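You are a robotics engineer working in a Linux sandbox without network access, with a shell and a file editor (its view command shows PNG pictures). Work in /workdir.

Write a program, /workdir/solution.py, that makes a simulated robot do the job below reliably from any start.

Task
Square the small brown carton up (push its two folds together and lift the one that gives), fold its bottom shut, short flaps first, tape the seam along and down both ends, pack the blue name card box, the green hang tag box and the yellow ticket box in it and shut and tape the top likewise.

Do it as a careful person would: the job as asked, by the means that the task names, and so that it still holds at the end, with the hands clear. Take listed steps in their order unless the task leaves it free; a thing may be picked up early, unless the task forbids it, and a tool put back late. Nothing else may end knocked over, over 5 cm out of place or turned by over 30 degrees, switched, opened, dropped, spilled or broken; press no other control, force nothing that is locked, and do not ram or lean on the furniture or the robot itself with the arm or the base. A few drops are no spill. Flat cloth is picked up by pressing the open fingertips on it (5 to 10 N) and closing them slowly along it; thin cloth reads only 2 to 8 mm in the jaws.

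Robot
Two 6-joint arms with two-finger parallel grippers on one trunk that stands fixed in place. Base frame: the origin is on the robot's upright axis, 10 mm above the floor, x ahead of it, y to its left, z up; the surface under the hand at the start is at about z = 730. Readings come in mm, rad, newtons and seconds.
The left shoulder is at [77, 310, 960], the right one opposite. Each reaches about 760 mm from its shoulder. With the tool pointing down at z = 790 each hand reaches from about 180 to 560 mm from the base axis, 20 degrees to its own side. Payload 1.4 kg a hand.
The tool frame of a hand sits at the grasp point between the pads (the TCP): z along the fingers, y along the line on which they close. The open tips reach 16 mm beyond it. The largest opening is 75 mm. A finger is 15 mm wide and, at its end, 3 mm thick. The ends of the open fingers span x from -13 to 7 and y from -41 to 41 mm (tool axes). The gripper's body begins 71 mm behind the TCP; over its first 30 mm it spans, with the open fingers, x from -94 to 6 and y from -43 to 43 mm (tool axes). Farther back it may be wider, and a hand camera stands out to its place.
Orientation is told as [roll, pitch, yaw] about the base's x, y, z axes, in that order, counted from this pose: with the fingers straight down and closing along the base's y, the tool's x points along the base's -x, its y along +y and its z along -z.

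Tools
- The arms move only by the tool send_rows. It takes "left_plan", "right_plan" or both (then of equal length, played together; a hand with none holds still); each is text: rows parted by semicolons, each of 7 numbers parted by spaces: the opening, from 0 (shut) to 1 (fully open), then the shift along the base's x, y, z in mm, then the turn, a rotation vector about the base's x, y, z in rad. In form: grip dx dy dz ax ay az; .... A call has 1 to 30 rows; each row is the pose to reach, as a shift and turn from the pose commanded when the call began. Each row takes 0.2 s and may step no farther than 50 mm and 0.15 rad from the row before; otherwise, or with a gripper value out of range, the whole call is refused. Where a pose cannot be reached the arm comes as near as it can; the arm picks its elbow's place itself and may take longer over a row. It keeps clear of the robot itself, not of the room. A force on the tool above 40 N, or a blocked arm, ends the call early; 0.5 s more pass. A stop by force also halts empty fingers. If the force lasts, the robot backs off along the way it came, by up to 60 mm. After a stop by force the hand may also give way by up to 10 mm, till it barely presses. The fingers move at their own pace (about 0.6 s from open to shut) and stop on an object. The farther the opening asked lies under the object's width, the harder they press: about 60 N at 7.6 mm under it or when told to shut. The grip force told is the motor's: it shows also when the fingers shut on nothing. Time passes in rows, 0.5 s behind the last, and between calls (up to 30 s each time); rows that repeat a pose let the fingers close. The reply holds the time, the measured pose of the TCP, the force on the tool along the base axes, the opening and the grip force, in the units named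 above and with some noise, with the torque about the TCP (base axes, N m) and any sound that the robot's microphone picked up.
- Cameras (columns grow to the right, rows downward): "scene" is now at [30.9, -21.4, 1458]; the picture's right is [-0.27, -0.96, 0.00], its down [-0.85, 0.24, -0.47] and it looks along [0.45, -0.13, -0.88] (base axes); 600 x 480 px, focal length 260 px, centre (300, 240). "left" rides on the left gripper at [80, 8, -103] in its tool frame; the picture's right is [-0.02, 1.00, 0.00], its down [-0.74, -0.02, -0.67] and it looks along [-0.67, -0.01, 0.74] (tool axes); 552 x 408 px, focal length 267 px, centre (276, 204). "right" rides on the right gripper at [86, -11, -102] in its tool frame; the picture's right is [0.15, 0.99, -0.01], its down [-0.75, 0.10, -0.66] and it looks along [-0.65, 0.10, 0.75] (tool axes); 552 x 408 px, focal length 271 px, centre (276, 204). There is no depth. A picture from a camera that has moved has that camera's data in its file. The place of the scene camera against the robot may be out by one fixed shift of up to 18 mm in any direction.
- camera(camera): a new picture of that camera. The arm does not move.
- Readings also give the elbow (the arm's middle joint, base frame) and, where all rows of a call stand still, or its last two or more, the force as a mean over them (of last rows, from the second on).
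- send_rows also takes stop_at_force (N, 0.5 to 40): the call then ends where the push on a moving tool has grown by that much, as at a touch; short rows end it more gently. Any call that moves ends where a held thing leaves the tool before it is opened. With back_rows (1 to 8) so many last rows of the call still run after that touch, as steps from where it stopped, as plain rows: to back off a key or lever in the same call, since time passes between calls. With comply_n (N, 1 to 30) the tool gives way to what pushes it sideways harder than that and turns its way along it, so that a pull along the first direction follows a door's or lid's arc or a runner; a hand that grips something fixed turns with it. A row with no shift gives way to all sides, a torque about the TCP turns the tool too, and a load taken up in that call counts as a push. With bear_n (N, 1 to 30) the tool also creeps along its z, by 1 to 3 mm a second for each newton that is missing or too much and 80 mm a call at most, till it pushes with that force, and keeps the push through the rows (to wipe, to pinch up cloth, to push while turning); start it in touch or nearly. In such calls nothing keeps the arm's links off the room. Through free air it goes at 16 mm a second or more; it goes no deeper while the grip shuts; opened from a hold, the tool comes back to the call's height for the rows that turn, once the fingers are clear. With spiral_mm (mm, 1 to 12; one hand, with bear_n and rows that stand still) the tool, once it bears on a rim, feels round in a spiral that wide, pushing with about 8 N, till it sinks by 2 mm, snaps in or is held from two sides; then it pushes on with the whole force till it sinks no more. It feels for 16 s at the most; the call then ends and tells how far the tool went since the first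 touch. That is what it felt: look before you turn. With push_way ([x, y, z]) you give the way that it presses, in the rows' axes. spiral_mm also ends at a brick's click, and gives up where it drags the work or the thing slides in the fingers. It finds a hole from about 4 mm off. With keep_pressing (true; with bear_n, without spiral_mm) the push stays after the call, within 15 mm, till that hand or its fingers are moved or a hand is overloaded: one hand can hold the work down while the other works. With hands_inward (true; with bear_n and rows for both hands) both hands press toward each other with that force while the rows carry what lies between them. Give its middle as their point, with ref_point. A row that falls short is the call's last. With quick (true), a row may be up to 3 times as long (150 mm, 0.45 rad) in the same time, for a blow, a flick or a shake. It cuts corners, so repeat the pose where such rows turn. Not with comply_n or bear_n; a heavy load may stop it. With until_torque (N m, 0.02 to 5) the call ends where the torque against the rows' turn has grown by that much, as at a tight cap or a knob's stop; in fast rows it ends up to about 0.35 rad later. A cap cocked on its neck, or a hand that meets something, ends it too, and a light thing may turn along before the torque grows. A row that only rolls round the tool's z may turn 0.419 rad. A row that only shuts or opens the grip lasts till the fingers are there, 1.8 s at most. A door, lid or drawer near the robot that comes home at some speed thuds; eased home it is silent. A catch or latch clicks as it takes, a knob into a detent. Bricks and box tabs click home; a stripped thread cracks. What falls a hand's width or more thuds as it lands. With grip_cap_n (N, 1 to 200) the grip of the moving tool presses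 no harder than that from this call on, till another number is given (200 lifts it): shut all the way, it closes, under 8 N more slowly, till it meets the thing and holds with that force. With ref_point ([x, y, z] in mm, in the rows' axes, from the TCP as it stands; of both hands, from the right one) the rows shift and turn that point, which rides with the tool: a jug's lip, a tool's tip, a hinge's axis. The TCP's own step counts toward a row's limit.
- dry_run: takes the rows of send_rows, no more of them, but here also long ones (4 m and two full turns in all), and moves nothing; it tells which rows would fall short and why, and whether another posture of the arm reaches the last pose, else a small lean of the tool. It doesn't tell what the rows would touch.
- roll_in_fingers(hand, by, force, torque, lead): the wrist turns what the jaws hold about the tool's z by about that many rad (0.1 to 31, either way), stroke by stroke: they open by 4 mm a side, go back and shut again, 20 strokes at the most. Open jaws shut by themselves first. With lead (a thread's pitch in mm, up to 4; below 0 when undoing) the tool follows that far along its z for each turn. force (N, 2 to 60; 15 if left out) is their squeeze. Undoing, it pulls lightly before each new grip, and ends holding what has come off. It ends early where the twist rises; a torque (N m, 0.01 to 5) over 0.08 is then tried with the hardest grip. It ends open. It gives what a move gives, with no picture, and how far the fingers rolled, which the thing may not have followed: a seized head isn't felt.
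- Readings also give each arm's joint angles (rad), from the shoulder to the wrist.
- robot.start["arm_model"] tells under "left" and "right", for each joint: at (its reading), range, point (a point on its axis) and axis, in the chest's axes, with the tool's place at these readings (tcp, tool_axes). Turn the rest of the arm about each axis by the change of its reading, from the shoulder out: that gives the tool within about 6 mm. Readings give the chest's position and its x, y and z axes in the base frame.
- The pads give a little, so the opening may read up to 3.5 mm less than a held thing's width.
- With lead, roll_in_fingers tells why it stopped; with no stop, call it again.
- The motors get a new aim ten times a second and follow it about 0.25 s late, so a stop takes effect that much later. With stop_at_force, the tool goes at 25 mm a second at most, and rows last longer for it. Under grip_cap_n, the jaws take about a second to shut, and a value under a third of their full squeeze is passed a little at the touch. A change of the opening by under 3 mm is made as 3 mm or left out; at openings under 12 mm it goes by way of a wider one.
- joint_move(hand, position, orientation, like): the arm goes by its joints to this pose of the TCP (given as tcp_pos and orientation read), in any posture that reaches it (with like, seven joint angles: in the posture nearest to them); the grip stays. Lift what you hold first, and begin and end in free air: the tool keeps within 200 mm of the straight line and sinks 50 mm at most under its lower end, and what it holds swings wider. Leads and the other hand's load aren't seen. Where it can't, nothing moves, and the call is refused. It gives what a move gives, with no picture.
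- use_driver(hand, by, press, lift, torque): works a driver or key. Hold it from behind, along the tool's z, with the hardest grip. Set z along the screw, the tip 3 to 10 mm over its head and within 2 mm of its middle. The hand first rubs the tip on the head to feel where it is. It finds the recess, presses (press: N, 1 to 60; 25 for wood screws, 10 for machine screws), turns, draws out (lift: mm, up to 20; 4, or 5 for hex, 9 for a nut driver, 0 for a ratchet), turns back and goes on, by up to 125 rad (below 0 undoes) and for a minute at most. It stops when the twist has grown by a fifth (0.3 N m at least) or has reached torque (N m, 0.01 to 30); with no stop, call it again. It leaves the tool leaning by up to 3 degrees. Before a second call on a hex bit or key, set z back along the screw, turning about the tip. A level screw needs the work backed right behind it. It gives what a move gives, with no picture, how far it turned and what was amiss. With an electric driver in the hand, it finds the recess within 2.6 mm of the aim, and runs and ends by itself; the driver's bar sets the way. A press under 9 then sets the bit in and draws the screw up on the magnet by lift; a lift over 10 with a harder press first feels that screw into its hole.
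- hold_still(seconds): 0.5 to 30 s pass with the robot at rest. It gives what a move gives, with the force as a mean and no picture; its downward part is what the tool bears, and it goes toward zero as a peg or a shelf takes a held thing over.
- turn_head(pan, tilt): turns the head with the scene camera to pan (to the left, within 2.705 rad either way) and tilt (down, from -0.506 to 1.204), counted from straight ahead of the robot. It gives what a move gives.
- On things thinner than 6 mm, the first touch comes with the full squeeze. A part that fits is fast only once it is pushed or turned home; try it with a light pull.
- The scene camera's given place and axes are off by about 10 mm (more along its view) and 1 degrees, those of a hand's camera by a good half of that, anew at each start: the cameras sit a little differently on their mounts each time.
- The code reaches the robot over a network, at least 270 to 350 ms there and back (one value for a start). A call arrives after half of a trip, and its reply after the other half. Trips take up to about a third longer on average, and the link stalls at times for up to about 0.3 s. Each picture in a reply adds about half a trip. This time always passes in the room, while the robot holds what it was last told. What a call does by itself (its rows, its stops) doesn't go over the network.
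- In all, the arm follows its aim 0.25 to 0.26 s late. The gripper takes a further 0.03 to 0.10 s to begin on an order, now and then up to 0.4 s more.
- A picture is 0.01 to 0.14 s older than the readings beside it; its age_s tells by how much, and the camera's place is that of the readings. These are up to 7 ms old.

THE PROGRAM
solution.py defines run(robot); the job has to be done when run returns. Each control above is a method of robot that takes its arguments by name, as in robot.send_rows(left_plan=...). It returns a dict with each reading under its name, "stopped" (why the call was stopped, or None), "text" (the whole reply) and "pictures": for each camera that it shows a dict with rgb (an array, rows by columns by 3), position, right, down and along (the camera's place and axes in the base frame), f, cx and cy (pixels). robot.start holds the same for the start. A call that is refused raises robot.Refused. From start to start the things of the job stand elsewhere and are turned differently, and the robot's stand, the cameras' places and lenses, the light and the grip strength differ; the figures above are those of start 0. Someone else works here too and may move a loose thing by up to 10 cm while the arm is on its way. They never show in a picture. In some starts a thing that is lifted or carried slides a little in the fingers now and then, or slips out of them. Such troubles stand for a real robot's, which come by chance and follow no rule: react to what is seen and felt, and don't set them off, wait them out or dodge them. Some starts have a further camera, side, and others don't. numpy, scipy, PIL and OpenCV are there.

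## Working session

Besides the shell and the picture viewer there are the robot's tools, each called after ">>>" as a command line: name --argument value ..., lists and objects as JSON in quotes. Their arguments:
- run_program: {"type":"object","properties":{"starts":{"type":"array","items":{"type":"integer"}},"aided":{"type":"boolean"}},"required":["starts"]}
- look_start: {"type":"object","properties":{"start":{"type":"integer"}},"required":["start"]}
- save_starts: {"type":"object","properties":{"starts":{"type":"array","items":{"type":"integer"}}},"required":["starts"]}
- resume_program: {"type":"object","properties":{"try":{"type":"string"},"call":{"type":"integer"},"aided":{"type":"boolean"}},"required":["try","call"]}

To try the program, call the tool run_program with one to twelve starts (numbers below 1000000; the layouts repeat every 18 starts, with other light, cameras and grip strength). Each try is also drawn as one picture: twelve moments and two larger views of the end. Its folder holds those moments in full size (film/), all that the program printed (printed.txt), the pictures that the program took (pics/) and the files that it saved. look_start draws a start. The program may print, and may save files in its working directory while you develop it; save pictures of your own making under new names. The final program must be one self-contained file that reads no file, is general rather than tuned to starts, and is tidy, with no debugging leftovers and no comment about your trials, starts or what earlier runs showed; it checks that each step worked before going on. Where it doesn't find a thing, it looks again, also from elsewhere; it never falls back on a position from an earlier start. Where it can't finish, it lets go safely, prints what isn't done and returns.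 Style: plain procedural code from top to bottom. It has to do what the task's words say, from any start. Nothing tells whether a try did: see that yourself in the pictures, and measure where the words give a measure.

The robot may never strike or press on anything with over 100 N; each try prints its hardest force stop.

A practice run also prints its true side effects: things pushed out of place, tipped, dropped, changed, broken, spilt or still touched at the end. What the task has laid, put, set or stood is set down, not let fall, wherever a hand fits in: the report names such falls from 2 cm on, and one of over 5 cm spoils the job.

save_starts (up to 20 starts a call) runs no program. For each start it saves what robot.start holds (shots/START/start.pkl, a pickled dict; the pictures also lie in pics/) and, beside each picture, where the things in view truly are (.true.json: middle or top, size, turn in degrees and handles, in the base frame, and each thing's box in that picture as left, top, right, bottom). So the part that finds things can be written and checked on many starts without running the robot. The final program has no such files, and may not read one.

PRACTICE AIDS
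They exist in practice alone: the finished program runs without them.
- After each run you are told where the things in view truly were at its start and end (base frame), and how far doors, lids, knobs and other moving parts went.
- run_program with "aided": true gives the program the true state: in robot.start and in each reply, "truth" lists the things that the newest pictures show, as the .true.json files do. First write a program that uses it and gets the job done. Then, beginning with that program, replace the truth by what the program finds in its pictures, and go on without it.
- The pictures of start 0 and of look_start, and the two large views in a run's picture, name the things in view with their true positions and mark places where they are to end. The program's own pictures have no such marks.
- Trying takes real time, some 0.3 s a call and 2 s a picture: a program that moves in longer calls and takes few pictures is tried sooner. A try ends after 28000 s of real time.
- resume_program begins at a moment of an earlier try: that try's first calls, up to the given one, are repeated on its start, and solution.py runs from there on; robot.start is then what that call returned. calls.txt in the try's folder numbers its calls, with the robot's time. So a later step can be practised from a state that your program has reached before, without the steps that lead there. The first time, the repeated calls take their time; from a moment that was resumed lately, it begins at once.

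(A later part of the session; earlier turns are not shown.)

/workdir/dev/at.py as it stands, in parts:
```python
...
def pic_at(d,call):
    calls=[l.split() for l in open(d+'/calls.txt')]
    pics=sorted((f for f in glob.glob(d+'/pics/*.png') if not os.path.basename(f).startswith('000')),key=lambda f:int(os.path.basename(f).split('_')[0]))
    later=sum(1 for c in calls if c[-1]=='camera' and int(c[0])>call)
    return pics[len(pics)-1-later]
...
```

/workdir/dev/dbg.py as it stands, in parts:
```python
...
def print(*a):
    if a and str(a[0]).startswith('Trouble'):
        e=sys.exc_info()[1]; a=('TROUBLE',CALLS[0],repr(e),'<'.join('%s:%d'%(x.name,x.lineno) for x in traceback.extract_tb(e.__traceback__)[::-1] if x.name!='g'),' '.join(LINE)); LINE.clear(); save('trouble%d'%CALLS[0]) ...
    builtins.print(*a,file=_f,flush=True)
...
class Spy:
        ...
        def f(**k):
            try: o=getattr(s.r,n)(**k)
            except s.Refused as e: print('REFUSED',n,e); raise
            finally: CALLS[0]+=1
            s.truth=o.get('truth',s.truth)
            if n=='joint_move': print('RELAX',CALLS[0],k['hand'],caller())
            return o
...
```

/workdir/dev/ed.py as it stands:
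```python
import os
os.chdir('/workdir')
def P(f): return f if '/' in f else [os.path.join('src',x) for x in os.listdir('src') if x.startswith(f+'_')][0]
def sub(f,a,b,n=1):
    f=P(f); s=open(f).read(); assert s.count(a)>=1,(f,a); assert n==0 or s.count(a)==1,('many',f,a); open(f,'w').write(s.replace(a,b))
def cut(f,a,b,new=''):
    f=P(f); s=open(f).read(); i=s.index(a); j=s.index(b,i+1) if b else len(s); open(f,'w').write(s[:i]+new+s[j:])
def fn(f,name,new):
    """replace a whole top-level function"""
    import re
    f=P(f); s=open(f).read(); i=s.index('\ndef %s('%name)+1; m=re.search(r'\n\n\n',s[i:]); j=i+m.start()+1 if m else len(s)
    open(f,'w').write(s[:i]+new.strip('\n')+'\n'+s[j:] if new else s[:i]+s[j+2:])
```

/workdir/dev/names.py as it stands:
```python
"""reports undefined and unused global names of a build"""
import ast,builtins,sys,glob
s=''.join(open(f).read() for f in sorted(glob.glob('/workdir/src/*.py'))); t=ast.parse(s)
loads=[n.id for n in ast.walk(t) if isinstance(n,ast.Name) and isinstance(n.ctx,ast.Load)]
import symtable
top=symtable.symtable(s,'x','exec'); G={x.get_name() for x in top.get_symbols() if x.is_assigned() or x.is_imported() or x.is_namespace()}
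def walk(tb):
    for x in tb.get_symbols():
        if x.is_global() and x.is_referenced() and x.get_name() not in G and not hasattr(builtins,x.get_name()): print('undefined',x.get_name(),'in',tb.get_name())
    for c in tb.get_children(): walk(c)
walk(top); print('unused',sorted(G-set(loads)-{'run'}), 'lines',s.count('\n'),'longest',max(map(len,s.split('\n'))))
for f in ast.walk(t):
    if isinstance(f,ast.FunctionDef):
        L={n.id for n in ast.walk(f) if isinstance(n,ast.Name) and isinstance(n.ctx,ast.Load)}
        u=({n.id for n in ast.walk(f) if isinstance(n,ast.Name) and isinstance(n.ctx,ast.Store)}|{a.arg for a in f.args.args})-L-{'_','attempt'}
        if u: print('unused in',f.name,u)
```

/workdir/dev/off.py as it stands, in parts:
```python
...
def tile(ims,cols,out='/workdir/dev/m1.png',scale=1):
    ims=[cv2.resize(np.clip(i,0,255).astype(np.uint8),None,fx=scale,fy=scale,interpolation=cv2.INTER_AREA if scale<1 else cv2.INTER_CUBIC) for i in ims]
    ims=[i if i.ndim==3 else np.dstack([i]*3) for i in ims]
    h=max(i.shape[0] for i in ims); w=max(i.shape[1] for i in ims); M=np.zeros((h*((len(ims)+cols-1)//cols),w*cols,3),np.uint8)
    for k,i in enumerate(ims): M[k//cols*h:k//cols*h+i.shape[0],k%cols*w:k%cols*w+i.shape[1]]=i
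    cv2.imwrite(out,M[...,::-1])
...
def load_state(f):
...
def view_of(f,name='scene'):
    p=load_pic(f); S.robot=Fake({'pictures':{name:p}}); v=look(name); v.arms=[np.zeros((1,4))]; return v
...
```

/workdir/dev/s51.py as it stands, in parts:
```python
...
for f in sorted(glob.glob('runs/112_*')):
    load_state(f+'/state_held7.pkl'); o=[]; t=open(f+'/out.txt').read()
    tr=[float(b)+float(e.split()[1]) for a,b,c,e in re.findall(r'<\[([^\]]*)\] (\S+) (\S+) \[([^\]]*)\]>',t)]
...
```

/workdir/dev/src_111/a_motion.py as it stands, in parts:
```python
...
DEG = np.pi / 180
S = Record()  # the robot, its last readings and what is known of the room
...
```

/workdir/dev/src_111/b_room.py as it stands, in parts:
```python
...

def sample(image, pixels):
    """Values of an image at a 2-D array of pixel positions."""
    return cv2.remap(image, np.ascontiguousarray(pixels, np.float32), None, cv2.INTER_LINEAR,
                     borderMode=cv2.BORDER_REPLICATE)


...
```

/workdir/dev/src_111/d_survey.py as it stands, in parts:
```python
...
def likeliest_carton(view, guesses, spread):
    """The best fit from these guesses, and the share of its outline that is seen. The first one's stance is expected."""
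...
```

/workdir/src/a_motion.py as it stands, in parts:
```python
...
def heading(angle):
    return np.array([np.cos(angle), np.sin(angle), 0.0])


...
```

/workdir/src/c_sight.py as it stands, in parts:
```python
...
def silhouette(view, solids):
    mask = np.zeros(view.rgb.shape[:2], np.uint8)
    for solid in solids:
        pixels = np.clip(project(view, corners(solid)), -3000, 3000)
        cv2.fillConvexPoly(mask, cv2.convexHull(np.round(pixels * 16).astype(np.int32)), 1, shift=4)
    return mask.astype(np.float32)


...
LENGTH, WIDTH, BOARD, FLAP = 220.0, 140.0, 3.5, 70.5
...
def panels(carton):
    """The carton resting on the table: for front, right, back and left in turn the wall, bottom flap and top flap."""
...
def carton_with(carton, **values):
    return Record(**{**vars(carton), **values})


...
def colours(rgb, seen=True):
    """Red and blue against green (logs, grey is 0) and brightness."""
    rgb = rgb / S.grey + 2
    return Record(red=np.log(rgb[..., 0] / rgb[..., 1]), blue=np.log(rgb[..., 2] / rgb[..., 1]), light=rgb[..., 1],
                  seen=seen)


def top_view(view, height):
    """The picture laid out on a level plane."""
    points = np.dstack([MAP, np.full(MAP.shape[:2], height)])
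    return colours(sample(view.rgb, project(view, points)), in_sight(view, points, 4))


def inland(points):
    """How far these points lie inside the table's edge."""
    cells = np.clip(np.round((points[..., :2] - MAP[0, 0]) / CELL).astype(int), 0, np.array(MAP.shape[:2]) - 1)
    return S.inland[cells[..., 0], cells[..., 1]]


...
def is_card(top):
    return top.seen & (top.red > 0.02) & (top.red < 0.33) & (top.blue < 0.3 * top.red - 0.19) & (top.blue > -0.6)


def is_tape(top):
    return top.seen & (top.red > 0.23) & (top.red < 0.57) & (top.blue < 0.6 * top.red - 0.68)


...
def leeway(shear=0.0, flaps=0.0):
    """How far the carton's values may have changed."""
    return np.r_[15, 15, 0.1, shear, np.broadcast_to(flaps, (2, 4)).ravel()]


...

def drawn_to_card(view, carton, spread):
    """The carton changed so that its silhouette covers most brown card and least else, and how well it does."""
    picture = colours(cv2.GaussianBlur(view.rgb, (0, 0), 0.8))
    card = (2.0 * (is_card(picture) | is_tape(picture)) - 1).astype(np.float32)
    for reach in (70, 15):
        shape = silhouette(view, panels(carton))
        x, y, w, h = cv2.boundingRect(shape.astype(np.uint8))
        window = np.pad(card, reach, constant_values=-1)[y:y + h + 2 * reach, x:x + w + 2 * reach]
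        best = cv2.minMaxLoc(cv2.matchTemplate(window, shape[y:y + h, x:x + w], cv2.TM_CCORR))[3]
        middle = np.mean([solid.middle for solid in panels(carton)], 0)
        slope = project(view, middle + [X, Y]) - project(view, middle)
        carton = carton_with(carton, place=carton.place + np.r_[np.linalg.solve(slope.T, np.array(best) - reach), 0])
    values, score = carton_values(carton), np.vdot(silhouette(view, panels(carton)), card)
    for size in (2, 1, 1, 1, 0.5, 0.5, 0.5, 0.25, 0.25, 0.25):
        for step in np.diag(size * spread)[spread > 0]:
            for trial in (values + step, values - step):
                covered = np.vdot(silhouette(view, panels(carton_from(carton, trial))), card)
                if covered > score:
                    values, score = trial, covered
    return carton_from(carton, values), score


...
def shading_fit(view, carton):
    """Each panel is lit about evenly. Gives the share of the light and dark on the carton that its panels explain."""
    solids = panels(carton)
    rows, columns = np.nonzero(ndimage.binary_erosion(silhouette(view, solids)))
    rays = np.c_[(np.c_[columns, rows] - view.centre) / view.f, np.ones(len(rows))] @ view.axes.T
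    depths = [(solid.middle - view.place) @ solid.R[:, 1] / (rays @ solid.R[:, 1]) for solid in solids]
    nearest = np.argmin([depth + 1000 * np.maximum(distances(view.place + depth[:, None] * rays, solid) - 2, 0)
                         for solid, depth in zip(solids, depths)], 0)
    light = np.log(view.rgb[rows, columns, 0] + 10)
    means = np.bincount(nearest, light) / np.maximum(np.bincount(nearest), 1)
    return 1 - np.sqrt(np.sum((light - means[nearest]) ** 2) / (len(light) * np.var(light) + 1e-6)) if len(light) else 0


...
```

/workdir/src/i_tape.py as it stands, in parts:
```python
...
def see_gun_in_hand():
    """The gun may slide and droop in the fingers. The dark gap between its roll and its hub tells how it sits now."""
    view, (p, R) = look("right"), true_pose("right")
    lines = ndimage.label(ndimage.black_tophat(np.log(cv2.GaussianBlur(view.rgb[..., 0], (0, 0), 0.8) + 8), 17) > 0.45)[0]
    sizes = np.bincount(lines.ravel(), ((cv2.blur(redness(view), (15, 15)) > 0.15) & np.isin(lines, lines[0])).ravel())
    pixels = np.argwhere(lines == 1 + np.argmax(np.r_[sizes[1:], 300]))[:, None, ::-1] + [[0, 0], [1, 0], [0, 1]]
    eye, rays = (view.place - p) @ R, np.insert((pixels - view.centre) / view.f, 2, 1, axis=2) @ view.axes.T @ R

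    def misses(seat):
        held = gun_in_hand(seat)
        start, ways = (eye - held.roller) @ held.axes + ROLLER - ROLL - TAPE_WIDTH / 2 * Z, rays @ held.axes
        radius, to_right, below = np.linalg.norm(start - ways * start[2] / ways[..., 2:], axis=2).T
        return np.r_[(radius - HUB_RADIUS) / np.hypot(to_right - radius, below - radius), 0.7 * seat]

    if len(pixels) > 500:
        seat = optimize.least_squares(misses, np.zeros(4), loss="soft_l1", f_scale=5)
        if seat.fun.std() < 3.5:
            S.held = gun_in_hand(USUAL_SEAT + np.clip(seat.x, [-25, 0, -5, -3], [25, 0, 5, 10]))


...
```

```bash
cd /workdir; sed -n '/^def find_table/,/^def carton_values/p' src/c_sight.py | head -75; cat > dev/s52.py <<'P'
exec(open('/workdir/dev/off.py').read())
import re
ims=[]
for d in sorted(glob.glob('runs/112_*')):
    load_state(d+'/state_05.pkl'); c=pickle.load(open(d+'/state_05.pkl','rb'))['calls']
    # last scene picture before that call
    L=[l for l in open(d+'/calls.txt')]
    n=sum('camera' in l for l in L[:c+1])
    fs=[f for f in sorted(glob.glob(d+'/pics/*_scene.png')) if int(f.split('/')[-1][:3])<=n]
    v=view_of(fs[-1]); p=colours(cv2.GaussianBlur(v.rgb,(0,0),0.8)); m=is_card(p); sil=silhouette(v,panels(S.carton))>0
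    out=m&~ndimage.binary_dilation(sil,iterations=8); ins=ndimage.binary_erosion(sil,iterations=2)
    top=top_view(v,S.table); tl=np.median(top.light[top.seen&(S.inland>30)])
    print(d[-3:],'table %.0f'%tl,'card share %.2f'%m[ins].mean(),'card light',np.percentile(p.light[ins],[2,10,50])/tl,'false',out[250:].sum(),np.percentile(p.light[250:][out[250:]],[50,90,98])/tl if out[250:].any() else '')
    im=v.rgb.copy(); im[m]=im[m]*0.5+[127,0,127]; ims.append(im[120:400,100:500])
tile(ims,4)
P
python3 dev/s52.py
```

```text
def find_table(view):
    """Takes grey from the robot's base plate, then finds the table's top and the leaflet that stands on it."""
    plate = np.array([[[x, y, 866] for x in (90, 110, 130) for y in (-130, -90, 60, 100)]], float)
    S.grey = np.median(sample(view.rgb, project(view, plate))[0], 0)
    S.grey /= S.grey[1]
    top = top_view(view, S.table)
    parts, count = ndimage.label(ndimage.binary_opening(is_table(top), iterations=3))
    if not count:
        raise Failed("the table is not seen")
    sizes = np.bincount(parts.ravel())[1:]
    green = np.isin(parts, 1 + np.flatnonzero(sizes > 0.08 * sizes.max()))
    hull = cv2.convexHull(np.argwhere(green)[:, ::-1].astype(np.int32))
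    inside = cv2.fillConvexPoly(np.zeros(green.shape, np.uint8), hull, 1)
    S.inland = CELL * ndimage.distance_transform_edt(inside)
    S.maybe_table = ndimage.binary_dilation(inside, iterations=24, mask=ndimage.binary_dilation(~top.seen, iterations=3))
    paper = top.seen & (top.red > -0.06) & (S.inland > 0)
    white = paper & (top.red < 0.09) & (np.abs(top.blue) < 0.14) & (top.light > 0.85 * np.median(top.light[green]))
    score, foot, yaw = best_place([(white, patch(0, 22, -210, 210), 250),
                                   (-1.0 * white, patch(-25, 0, -210, 210), 250),
                                   (paper - 1.0 * is_table(top), patch(0, 110, -210, 210), 250)],
                                  np.arange(-40, 41, 2) * DEG, MAP[..., 0] > 450)
    if score < 0.25:
        raise Failed("the leaflet is not seen")
    R = turn(yaw * Z)
    slant = R @ turn(LEAFLET_LEAN * Y)
    foot[2] = S.table
    S.things["leaflet"] = [block(foot + slant @ [10, 0, 145], slant, [30, 440, 290]),
                           block(foot + R @ [145, 0, 130], R, [100, 440, 260])]


LEAFLET_LEAN = 20 * DEG


def find_flat_carton(view):
    """The flat carton's place, and its turn but for half a circle."""
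    top = top_view(view, S.table + 9)
    score, middle, yaw = best_place([(is_card(top) - 1.0 * is_table(top), patch(-180, 180, -116, 116), 220)],
                                    np.arange(-180, 0, 3) * DEG, S.inland > 30)
    if score < 0.45:
        return None
    return Record(place=middle, yaw=yaw, shear=FLAT, flaps=np.zeros((2, 4)), stance=LYING, taped=())


def carton_values(carton):
144 table 144 card share 0.02 card light [0.74 0.9  1.06] false 10520 [0.81 0.89 0.91]
145 table 139 card share 0.20 card light [0.64 0.85 1.01] false 4426 [0.55 0.96 0.98]
146 table 182 card share 0.16 card light [0.71 0.84 1.02] false 4673 [0.92 0.96 0.98]
147 table 154 card share 0.61 card light [0.52 0.82 1.03] false 6196 [0.62 0.82 1.04]
148 table 140 card share 0.11 card light [0.77 0.87 1.04] false 26837 [0.67 0.89 0.94]
149 table 199 card share 0.21 card light [0.79 0.88 1.03] false 976 [0.87 1.28 1.29]
150 table 124 card share 0.17 card light [0.73 0.86 1.03] false 5392 [1.02 1.07 1.1 ]
151 table 178 card share 0.02 card light [0.61 0.83 1.04] false 2998 [0.24 0.32 0.45]
152 table 151 card share 0.25 card light [0.51 0.82 0.98] false 8017 [0.52 0.84 0.86]
153 table 168 card share 0.02 card light [0.5  0.83 1.03] false 32092 [0.46 0.84 0.9 ]
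154 table 172 card share 0.35 card light [0.5  0.76 0.93] false 6255 [0.84 0.87 0.91]
155 table 138 card share 0.11 card light [0.78 0.9  1.01] false 9964 [1.03 1.09 1.11]
```

View /workdir/dev/m1.png

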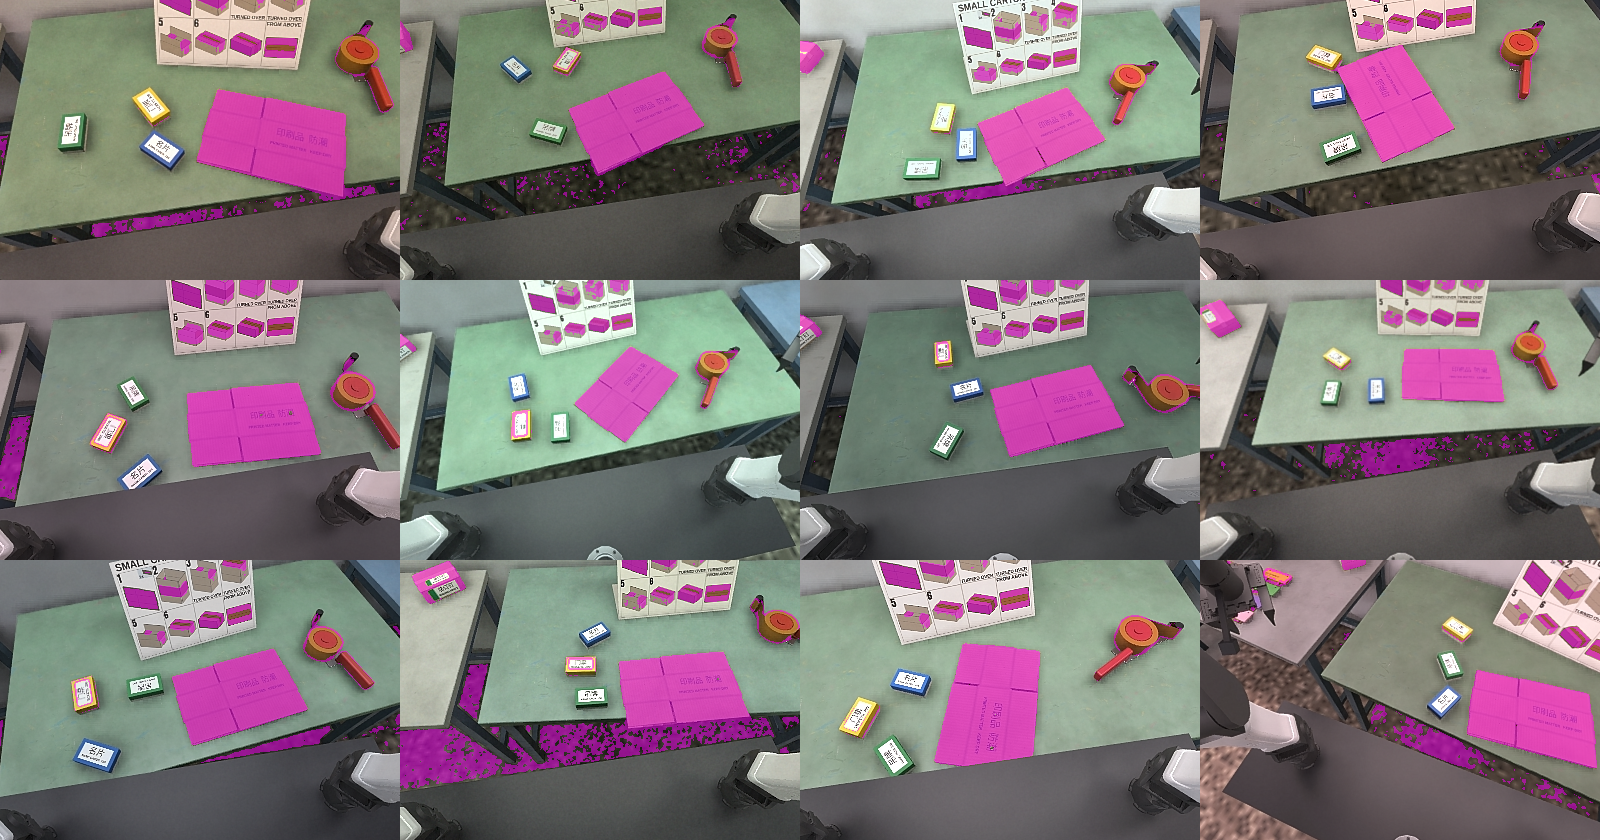

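```bash
cd /workdir; python3 - <<'P'
exec(open('/workdir/dev/ed.py').read())
sub('b','def sample(image, pixels):','''def rays_through(view, pixels):
    return np.insert((pixels - view.centre) / view.f, 2, 1, axis=-1) @ view.axes.T


def sample(image, pixels):''')
sub('c','rays = np.c_[(np.c_[columns, rows] - view.centre) / view.f, np.ones(len(rows))] @ view.axes.T','rays = rays_through(view, np.c_[columns, rows])')
sub('i','np.insert((pixels - view.centre) / view.f, 2, 1, axis=2) @ view.axes.T @ R','rays_through(view, pixels) @ R')
sub('c','''def drawn_to_card(view, carton, spread):
    """The carton changed so that its silhouette covers most brown card and least else, and how well it does."""
    picture = colours(cv2.GaussianBlur(view.rgb, (0, 0), 0.8))
    card = (2.0 * (is_card(picture) | is_tape(picture)) - 1).astype(np.float32)
''','''def card_or_not(view):
    """1 on card and tape, else -1. The floor beyond the table's edge is as brown, but dim."""
    if not hasattr(view, "card"):
        picture = colours(cv2.GaussianBlur(view.rgb, (0, 0), 0.8))
        rays = rays_through(view, np.dstack(np.indices(picture.light.shape)[::-1]))
        ground = view.place + rays * (S.table - view.place[2]) / np.minimum(rays[..., 2:], -0.01)
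        floor = (inland(ground) == 0) & (picture.light < 0.55 * np.median(picture.light[inland(ground) > 0]))
        view.card = np.float32(2.0 * ((is_card(picture) | is_tape(picture)) & ~floor) - 1)
    return view.card


def drawn_to_card(view, carton, spread):
    """The carton changed so that its silhouette covers most brown card and least else, and how well it does."""
    card = card_or_not(view)
''')
P
python3 dev/names.py; grep -n "view.centre) / view.f" src/*.py; cat dev/at.py | head -20; cat dev/s41.py | head -40
```

```text
unused [] lines 2617 longest 136
src/b_room.py:245:    return np.insert((pixels - view.centre) / view.f, 2, 1, axis=-1) @ view.axes.T
"""usage: at.py run:call[:x0,y0,x1,y1] ... -> montage of the pictures taken at or just before these calls"""
import sys,glob,os,cv2,numpy as np
def pic_at(d,call):
    calls=[l.split() for l in open(d+'/calls.txt')]
    pics=sorted((f for f in glob.glob(d+'/pics/*.png') if not os.path.basename(f).startswith('000')),key=lambda f:int(os.path.basename(f).split('_')[0]))
    later=sum(1 for c in calls if c[-1]=='camera' and int(c[0])>call)
    return pics[len(pics)-1-later]
if __name__=='__main__':
    ims=[]; box=None
    for a in sys.argv[1:]:
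        r,c,*b=a.split(':'); box=tuple(map(int,b[0].split(','))) if b else box
        f=pic_at(glob.glob('/workdir/runs/*'+r)[-1],int(c)); print(f); im=cv2.imread(f)
        if box: im=im[box[1]:box[3],box[0]:box[2]]
        k=480/im.shape[1]; ims.append(cv2.resize(im,None,fx=k,fy=k,interpolation=cv2.INTER_CUBIC))
    n=min(3,len(ims)) if len(ims)!=4 else 2; h=max(i.shape[0] for i in ims); M=np.zeros((h*-(-len(ims)//n),480*n,3),np.uint8)
    for k,i in enumerate(ims): M[k//n*h:k//n*h+i.shape[0],k%n*480:k%n*480+i.shape[1]]=i
    cv2.imwrite('/workdir/dev/m1.png',M)
import pickle,numpy as np
D=pickle.load(open('/tmp/st1.pkl','rb'))+pickle.load(open('/tmp/st2.pkl','rb')); print(len(D))
for name,key in (('old',lambda s,f,c,m:(2+s)*(c-2*m)),('new',lambda s,f,c,m:(2+s+f)*(c-2*m)),('new2',lambda s,f,c,m:(2+s+2*f)*(c-2*m))):
    r=[]
    for n,call,t,R in D:
        b={k:max(key(*x) for x in R[k]) for k in R}; o=max((k for k in b if k!=t and t+k!='BT'),key=b.get); r.append((b[t]/b[o],n,t+'>'+o))
    print(name,['%.2f %s %s'%x for x in sorted(r)[:9]],np.median([x[0] for x in r]))
for t in 'BET':
    T=np.array([max(R[t],key=lambda x:key(*x)) for n,c,k,R in D if k==t]); W=np.array([max(R[o],key=lambda x:key(*x)) for n,c,k,R in D if k==t for o in R if o!=t and t+o!='BT'])
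    print(t,len(T),'right share/shade/sum',*[np.percentile(x,[0,10,50]).round(2) for x in (T[:,0],T[:,1],T[:,0]+T[:,1])],'wrong',*[np.percentile(x,[50,90,100]).round(2) for x in (W[:,0],W[:,1],W[:,0]+W[:,1])])
for n,c,t,R in D:
    if n in('110','68','109','116'): print(n,c,t,{k:np.round(max(R[k],key=lambda x:key(*x)),2).tolist() for k in R})
```

```bash
cd /workdir; cat > dev/s52.py <<'P'
exec(open('/workdir/dev/off.py').read())
sys.path.insert(0,'dev'); from at import pic_at
ims=[]
for d in sorted(glob.glob('runs/112_*')):
    load_state(d+'/state_03.pkl'); t=open(d+'/out.txt').read(); part=t[t.index('STEP 3'):t.index('STEP 4')]; carton=S.carton; o=[]
    for m in re.finditer(r'RAISE_FOLD.*\n(?:[^S].*\n)*SEE (\d+) (.*)',part):
        v=view_of(pic_at(d,int(m[1]))); front=carton.place-WIDTH/2*heading(carton.yaw)
        g=[carton_with(carton, shear=shear, place=front + WIDTH / 2 * np.cos(shear) * heading(carton.yaw)) for shear in np.array([88, 2, 20, 40, 60, 110]) * DEG]
        c,sh=likeliest_carton(v,g,leeway(shear=.2)); print(d[-3:],m[1],c.place[:2].round(),'%.0f %.0f %.2f'%(c.yaw/DEG,c.shear/DEG,sh),'was',m[2][6:40],m[2][-6:])
    im=v.rgb.copy(); im[v.card>0]=im[v.card>0]*0.5+[127,0,127]; ims.append(im[120:400:2,100:500:2])
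tile(ims,6)
P
python3 dev/s52.py
```

```text
144 108 [419. -92.] -102 81 0.73 was [419 -93] yaw -102 sh 81 0.65  | C  sh=82
145 149 [436. -84.] -97 82 0.53 was [436 -84] yaw -98 sh 82 0.44  |  44  | 
146 121 [ 385. -149.] -99 2 0.74 was [385 -149] yaw -99 sh 2 0.76  | C[ 0 sh=2
146 153 [402. -77.] -98 81 0.62 was [402 -77] yaw -98 sh 81 0.61  | C[  sh=81
147 153 [429. -79.] -97 82 0.68 was [429 -78] yaw -97 sh 82 0.64  |  64  | 
148 130 [413. -84.] -99 81 0.73 was [413 -84] yaw -99 sh 81 0.69  | C[  sh=82
149 130 [428. -90.] -96 83 0.75 was [428 -90] yaw -96 sh 83 0.67  | C[ -97 t0
150 121 [ 408. -137.] -101 2 0.79 was [408 -137] yaw -101 sh 2 0.67  | C 0 sh=2
150 146 [418. -85.] -101 81 0.59 was [419 -85] yaw -100 sh 80 0.61  | C 100 t0
151 140 [ 407. -151.] -97 4 0.71 was [348 -129] yaw -96 sh 42 0.47  | s | sh=2
151 158 [ 406. -151.] -97 4 0.70 was [348 -129] yaw -96 sh 43 0.37  | s | sh=2
151 173 [ 406. -151.] -97 4 0.72 was [405 -151] yaw -97 sh 5 0.72  | sh | sh=2
151 193 [ 421. -102.] -97 83 0.65 was [421 -102] yaw -97 sh 83 0.67  | s  sh=83
152 114 [ 393. -144.] -100 2 0.78 was [393 -144] yaw -100 sh 2 0.80  | C 0 sh=2
152 139 [404. -94.] -100 81 0.64 was [404 -94] yaw -100 sh 82 0.66  | C  sh=82
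153 143 [ 425. -103.] -101 81 0.58 was [424 -103] yaw -101 sh 82 0.56  |   sh=82
154 145 [423.  -5.] 272 83 0.65 was [423 -5] yaw 272 sh 82 0.61  |  61  | 
155 174 [417. -92.] -99 81 0.75 was [417 -92] yaw -99 sh 81 0.75  | sh  sh=81
```

View /workdir/dev/m1.png

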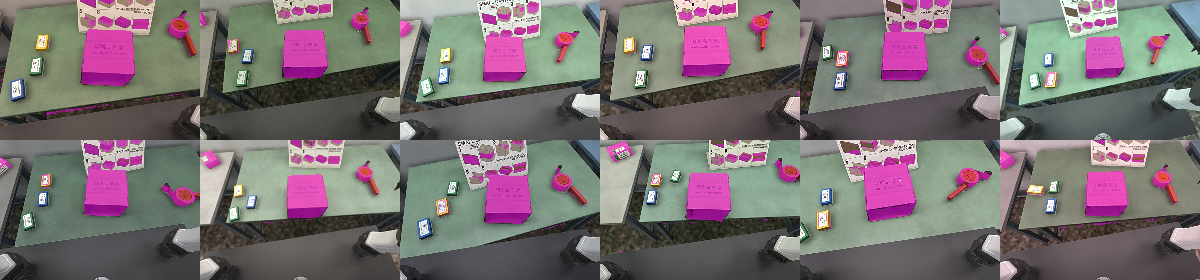

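```bash
cd /workdir; python3 dev/names.py; python3 - <<'P'
import glob,cv2,numpy as np
fs=sorted(glob.glob('runs/112_*/ends_*.png')); ims=[]
for f in fs:
    im=cv2.resize(cv2.imread(f),None,fx=.33,fy=.3,interpolation=cv2.INTER_AREA); cv2.putText(im,f.split('start')[1][:3]+f[-8:-4],(120,12),0,.4,(255,255,255),1); ims.append(np.pad(im,((0,4),(0,6),(0,0))))
while len(ims)%4: ims.append(ims[0]*0)
cv2.imwrite('dev/m1.png',np.vstack([np.hstack(ims[i:i+4]) for i in range(0,len(ims),4)])); print(len(fs))
P
```

```text
unused [] lines 2617 longest 136
22
```

View /workdir/dev/m1.png

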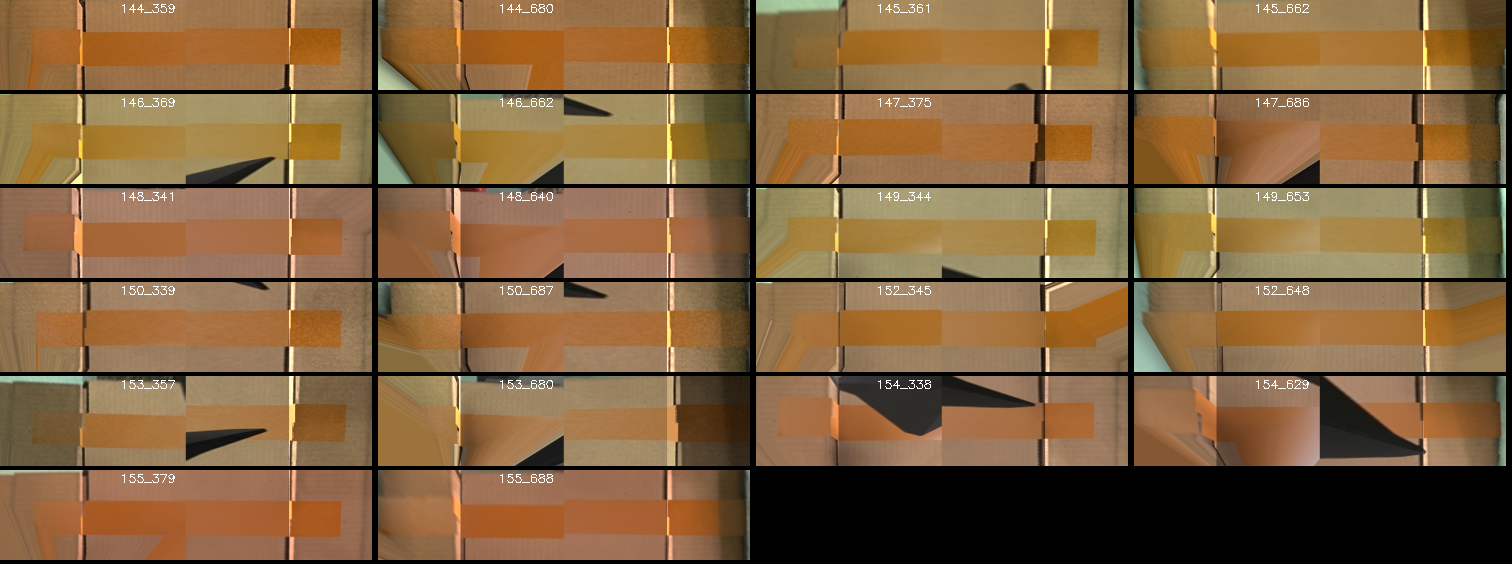

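```bash
cd /workdir; cat > dev/final.sh <<'P'
#!/bin/bash
cd /workdir; cat src/*.py > solution.py; python3 -m py_compile solution.py && rm -rf __pycache__; wc solution.py
P
chmod +x dev/final.sh; dev/final.sh; cp -r src dev/src_115; head -5 solution.py; grep -nE "open\(|pickle|truth|imwrite|\bstart [0-9]|run [0-9]|TEMP|TODO" solution.py; grep -c "#" solution.py; grep -n "print(" solution.py
```

```text
  2617  15842 121308 solution.py
import re
from contextlib import suppress
from functools import partial
from itertools import product
from types import SimpleNamespace as Record
39
2601:            print(f"Trouble with {name}: {trouble}")
2615:            print("Not done: " + ", ".join(name for name, _ in STEPS[number:]))
2617:    print("The carton is packed, and taped at the bottom and the top.")
```

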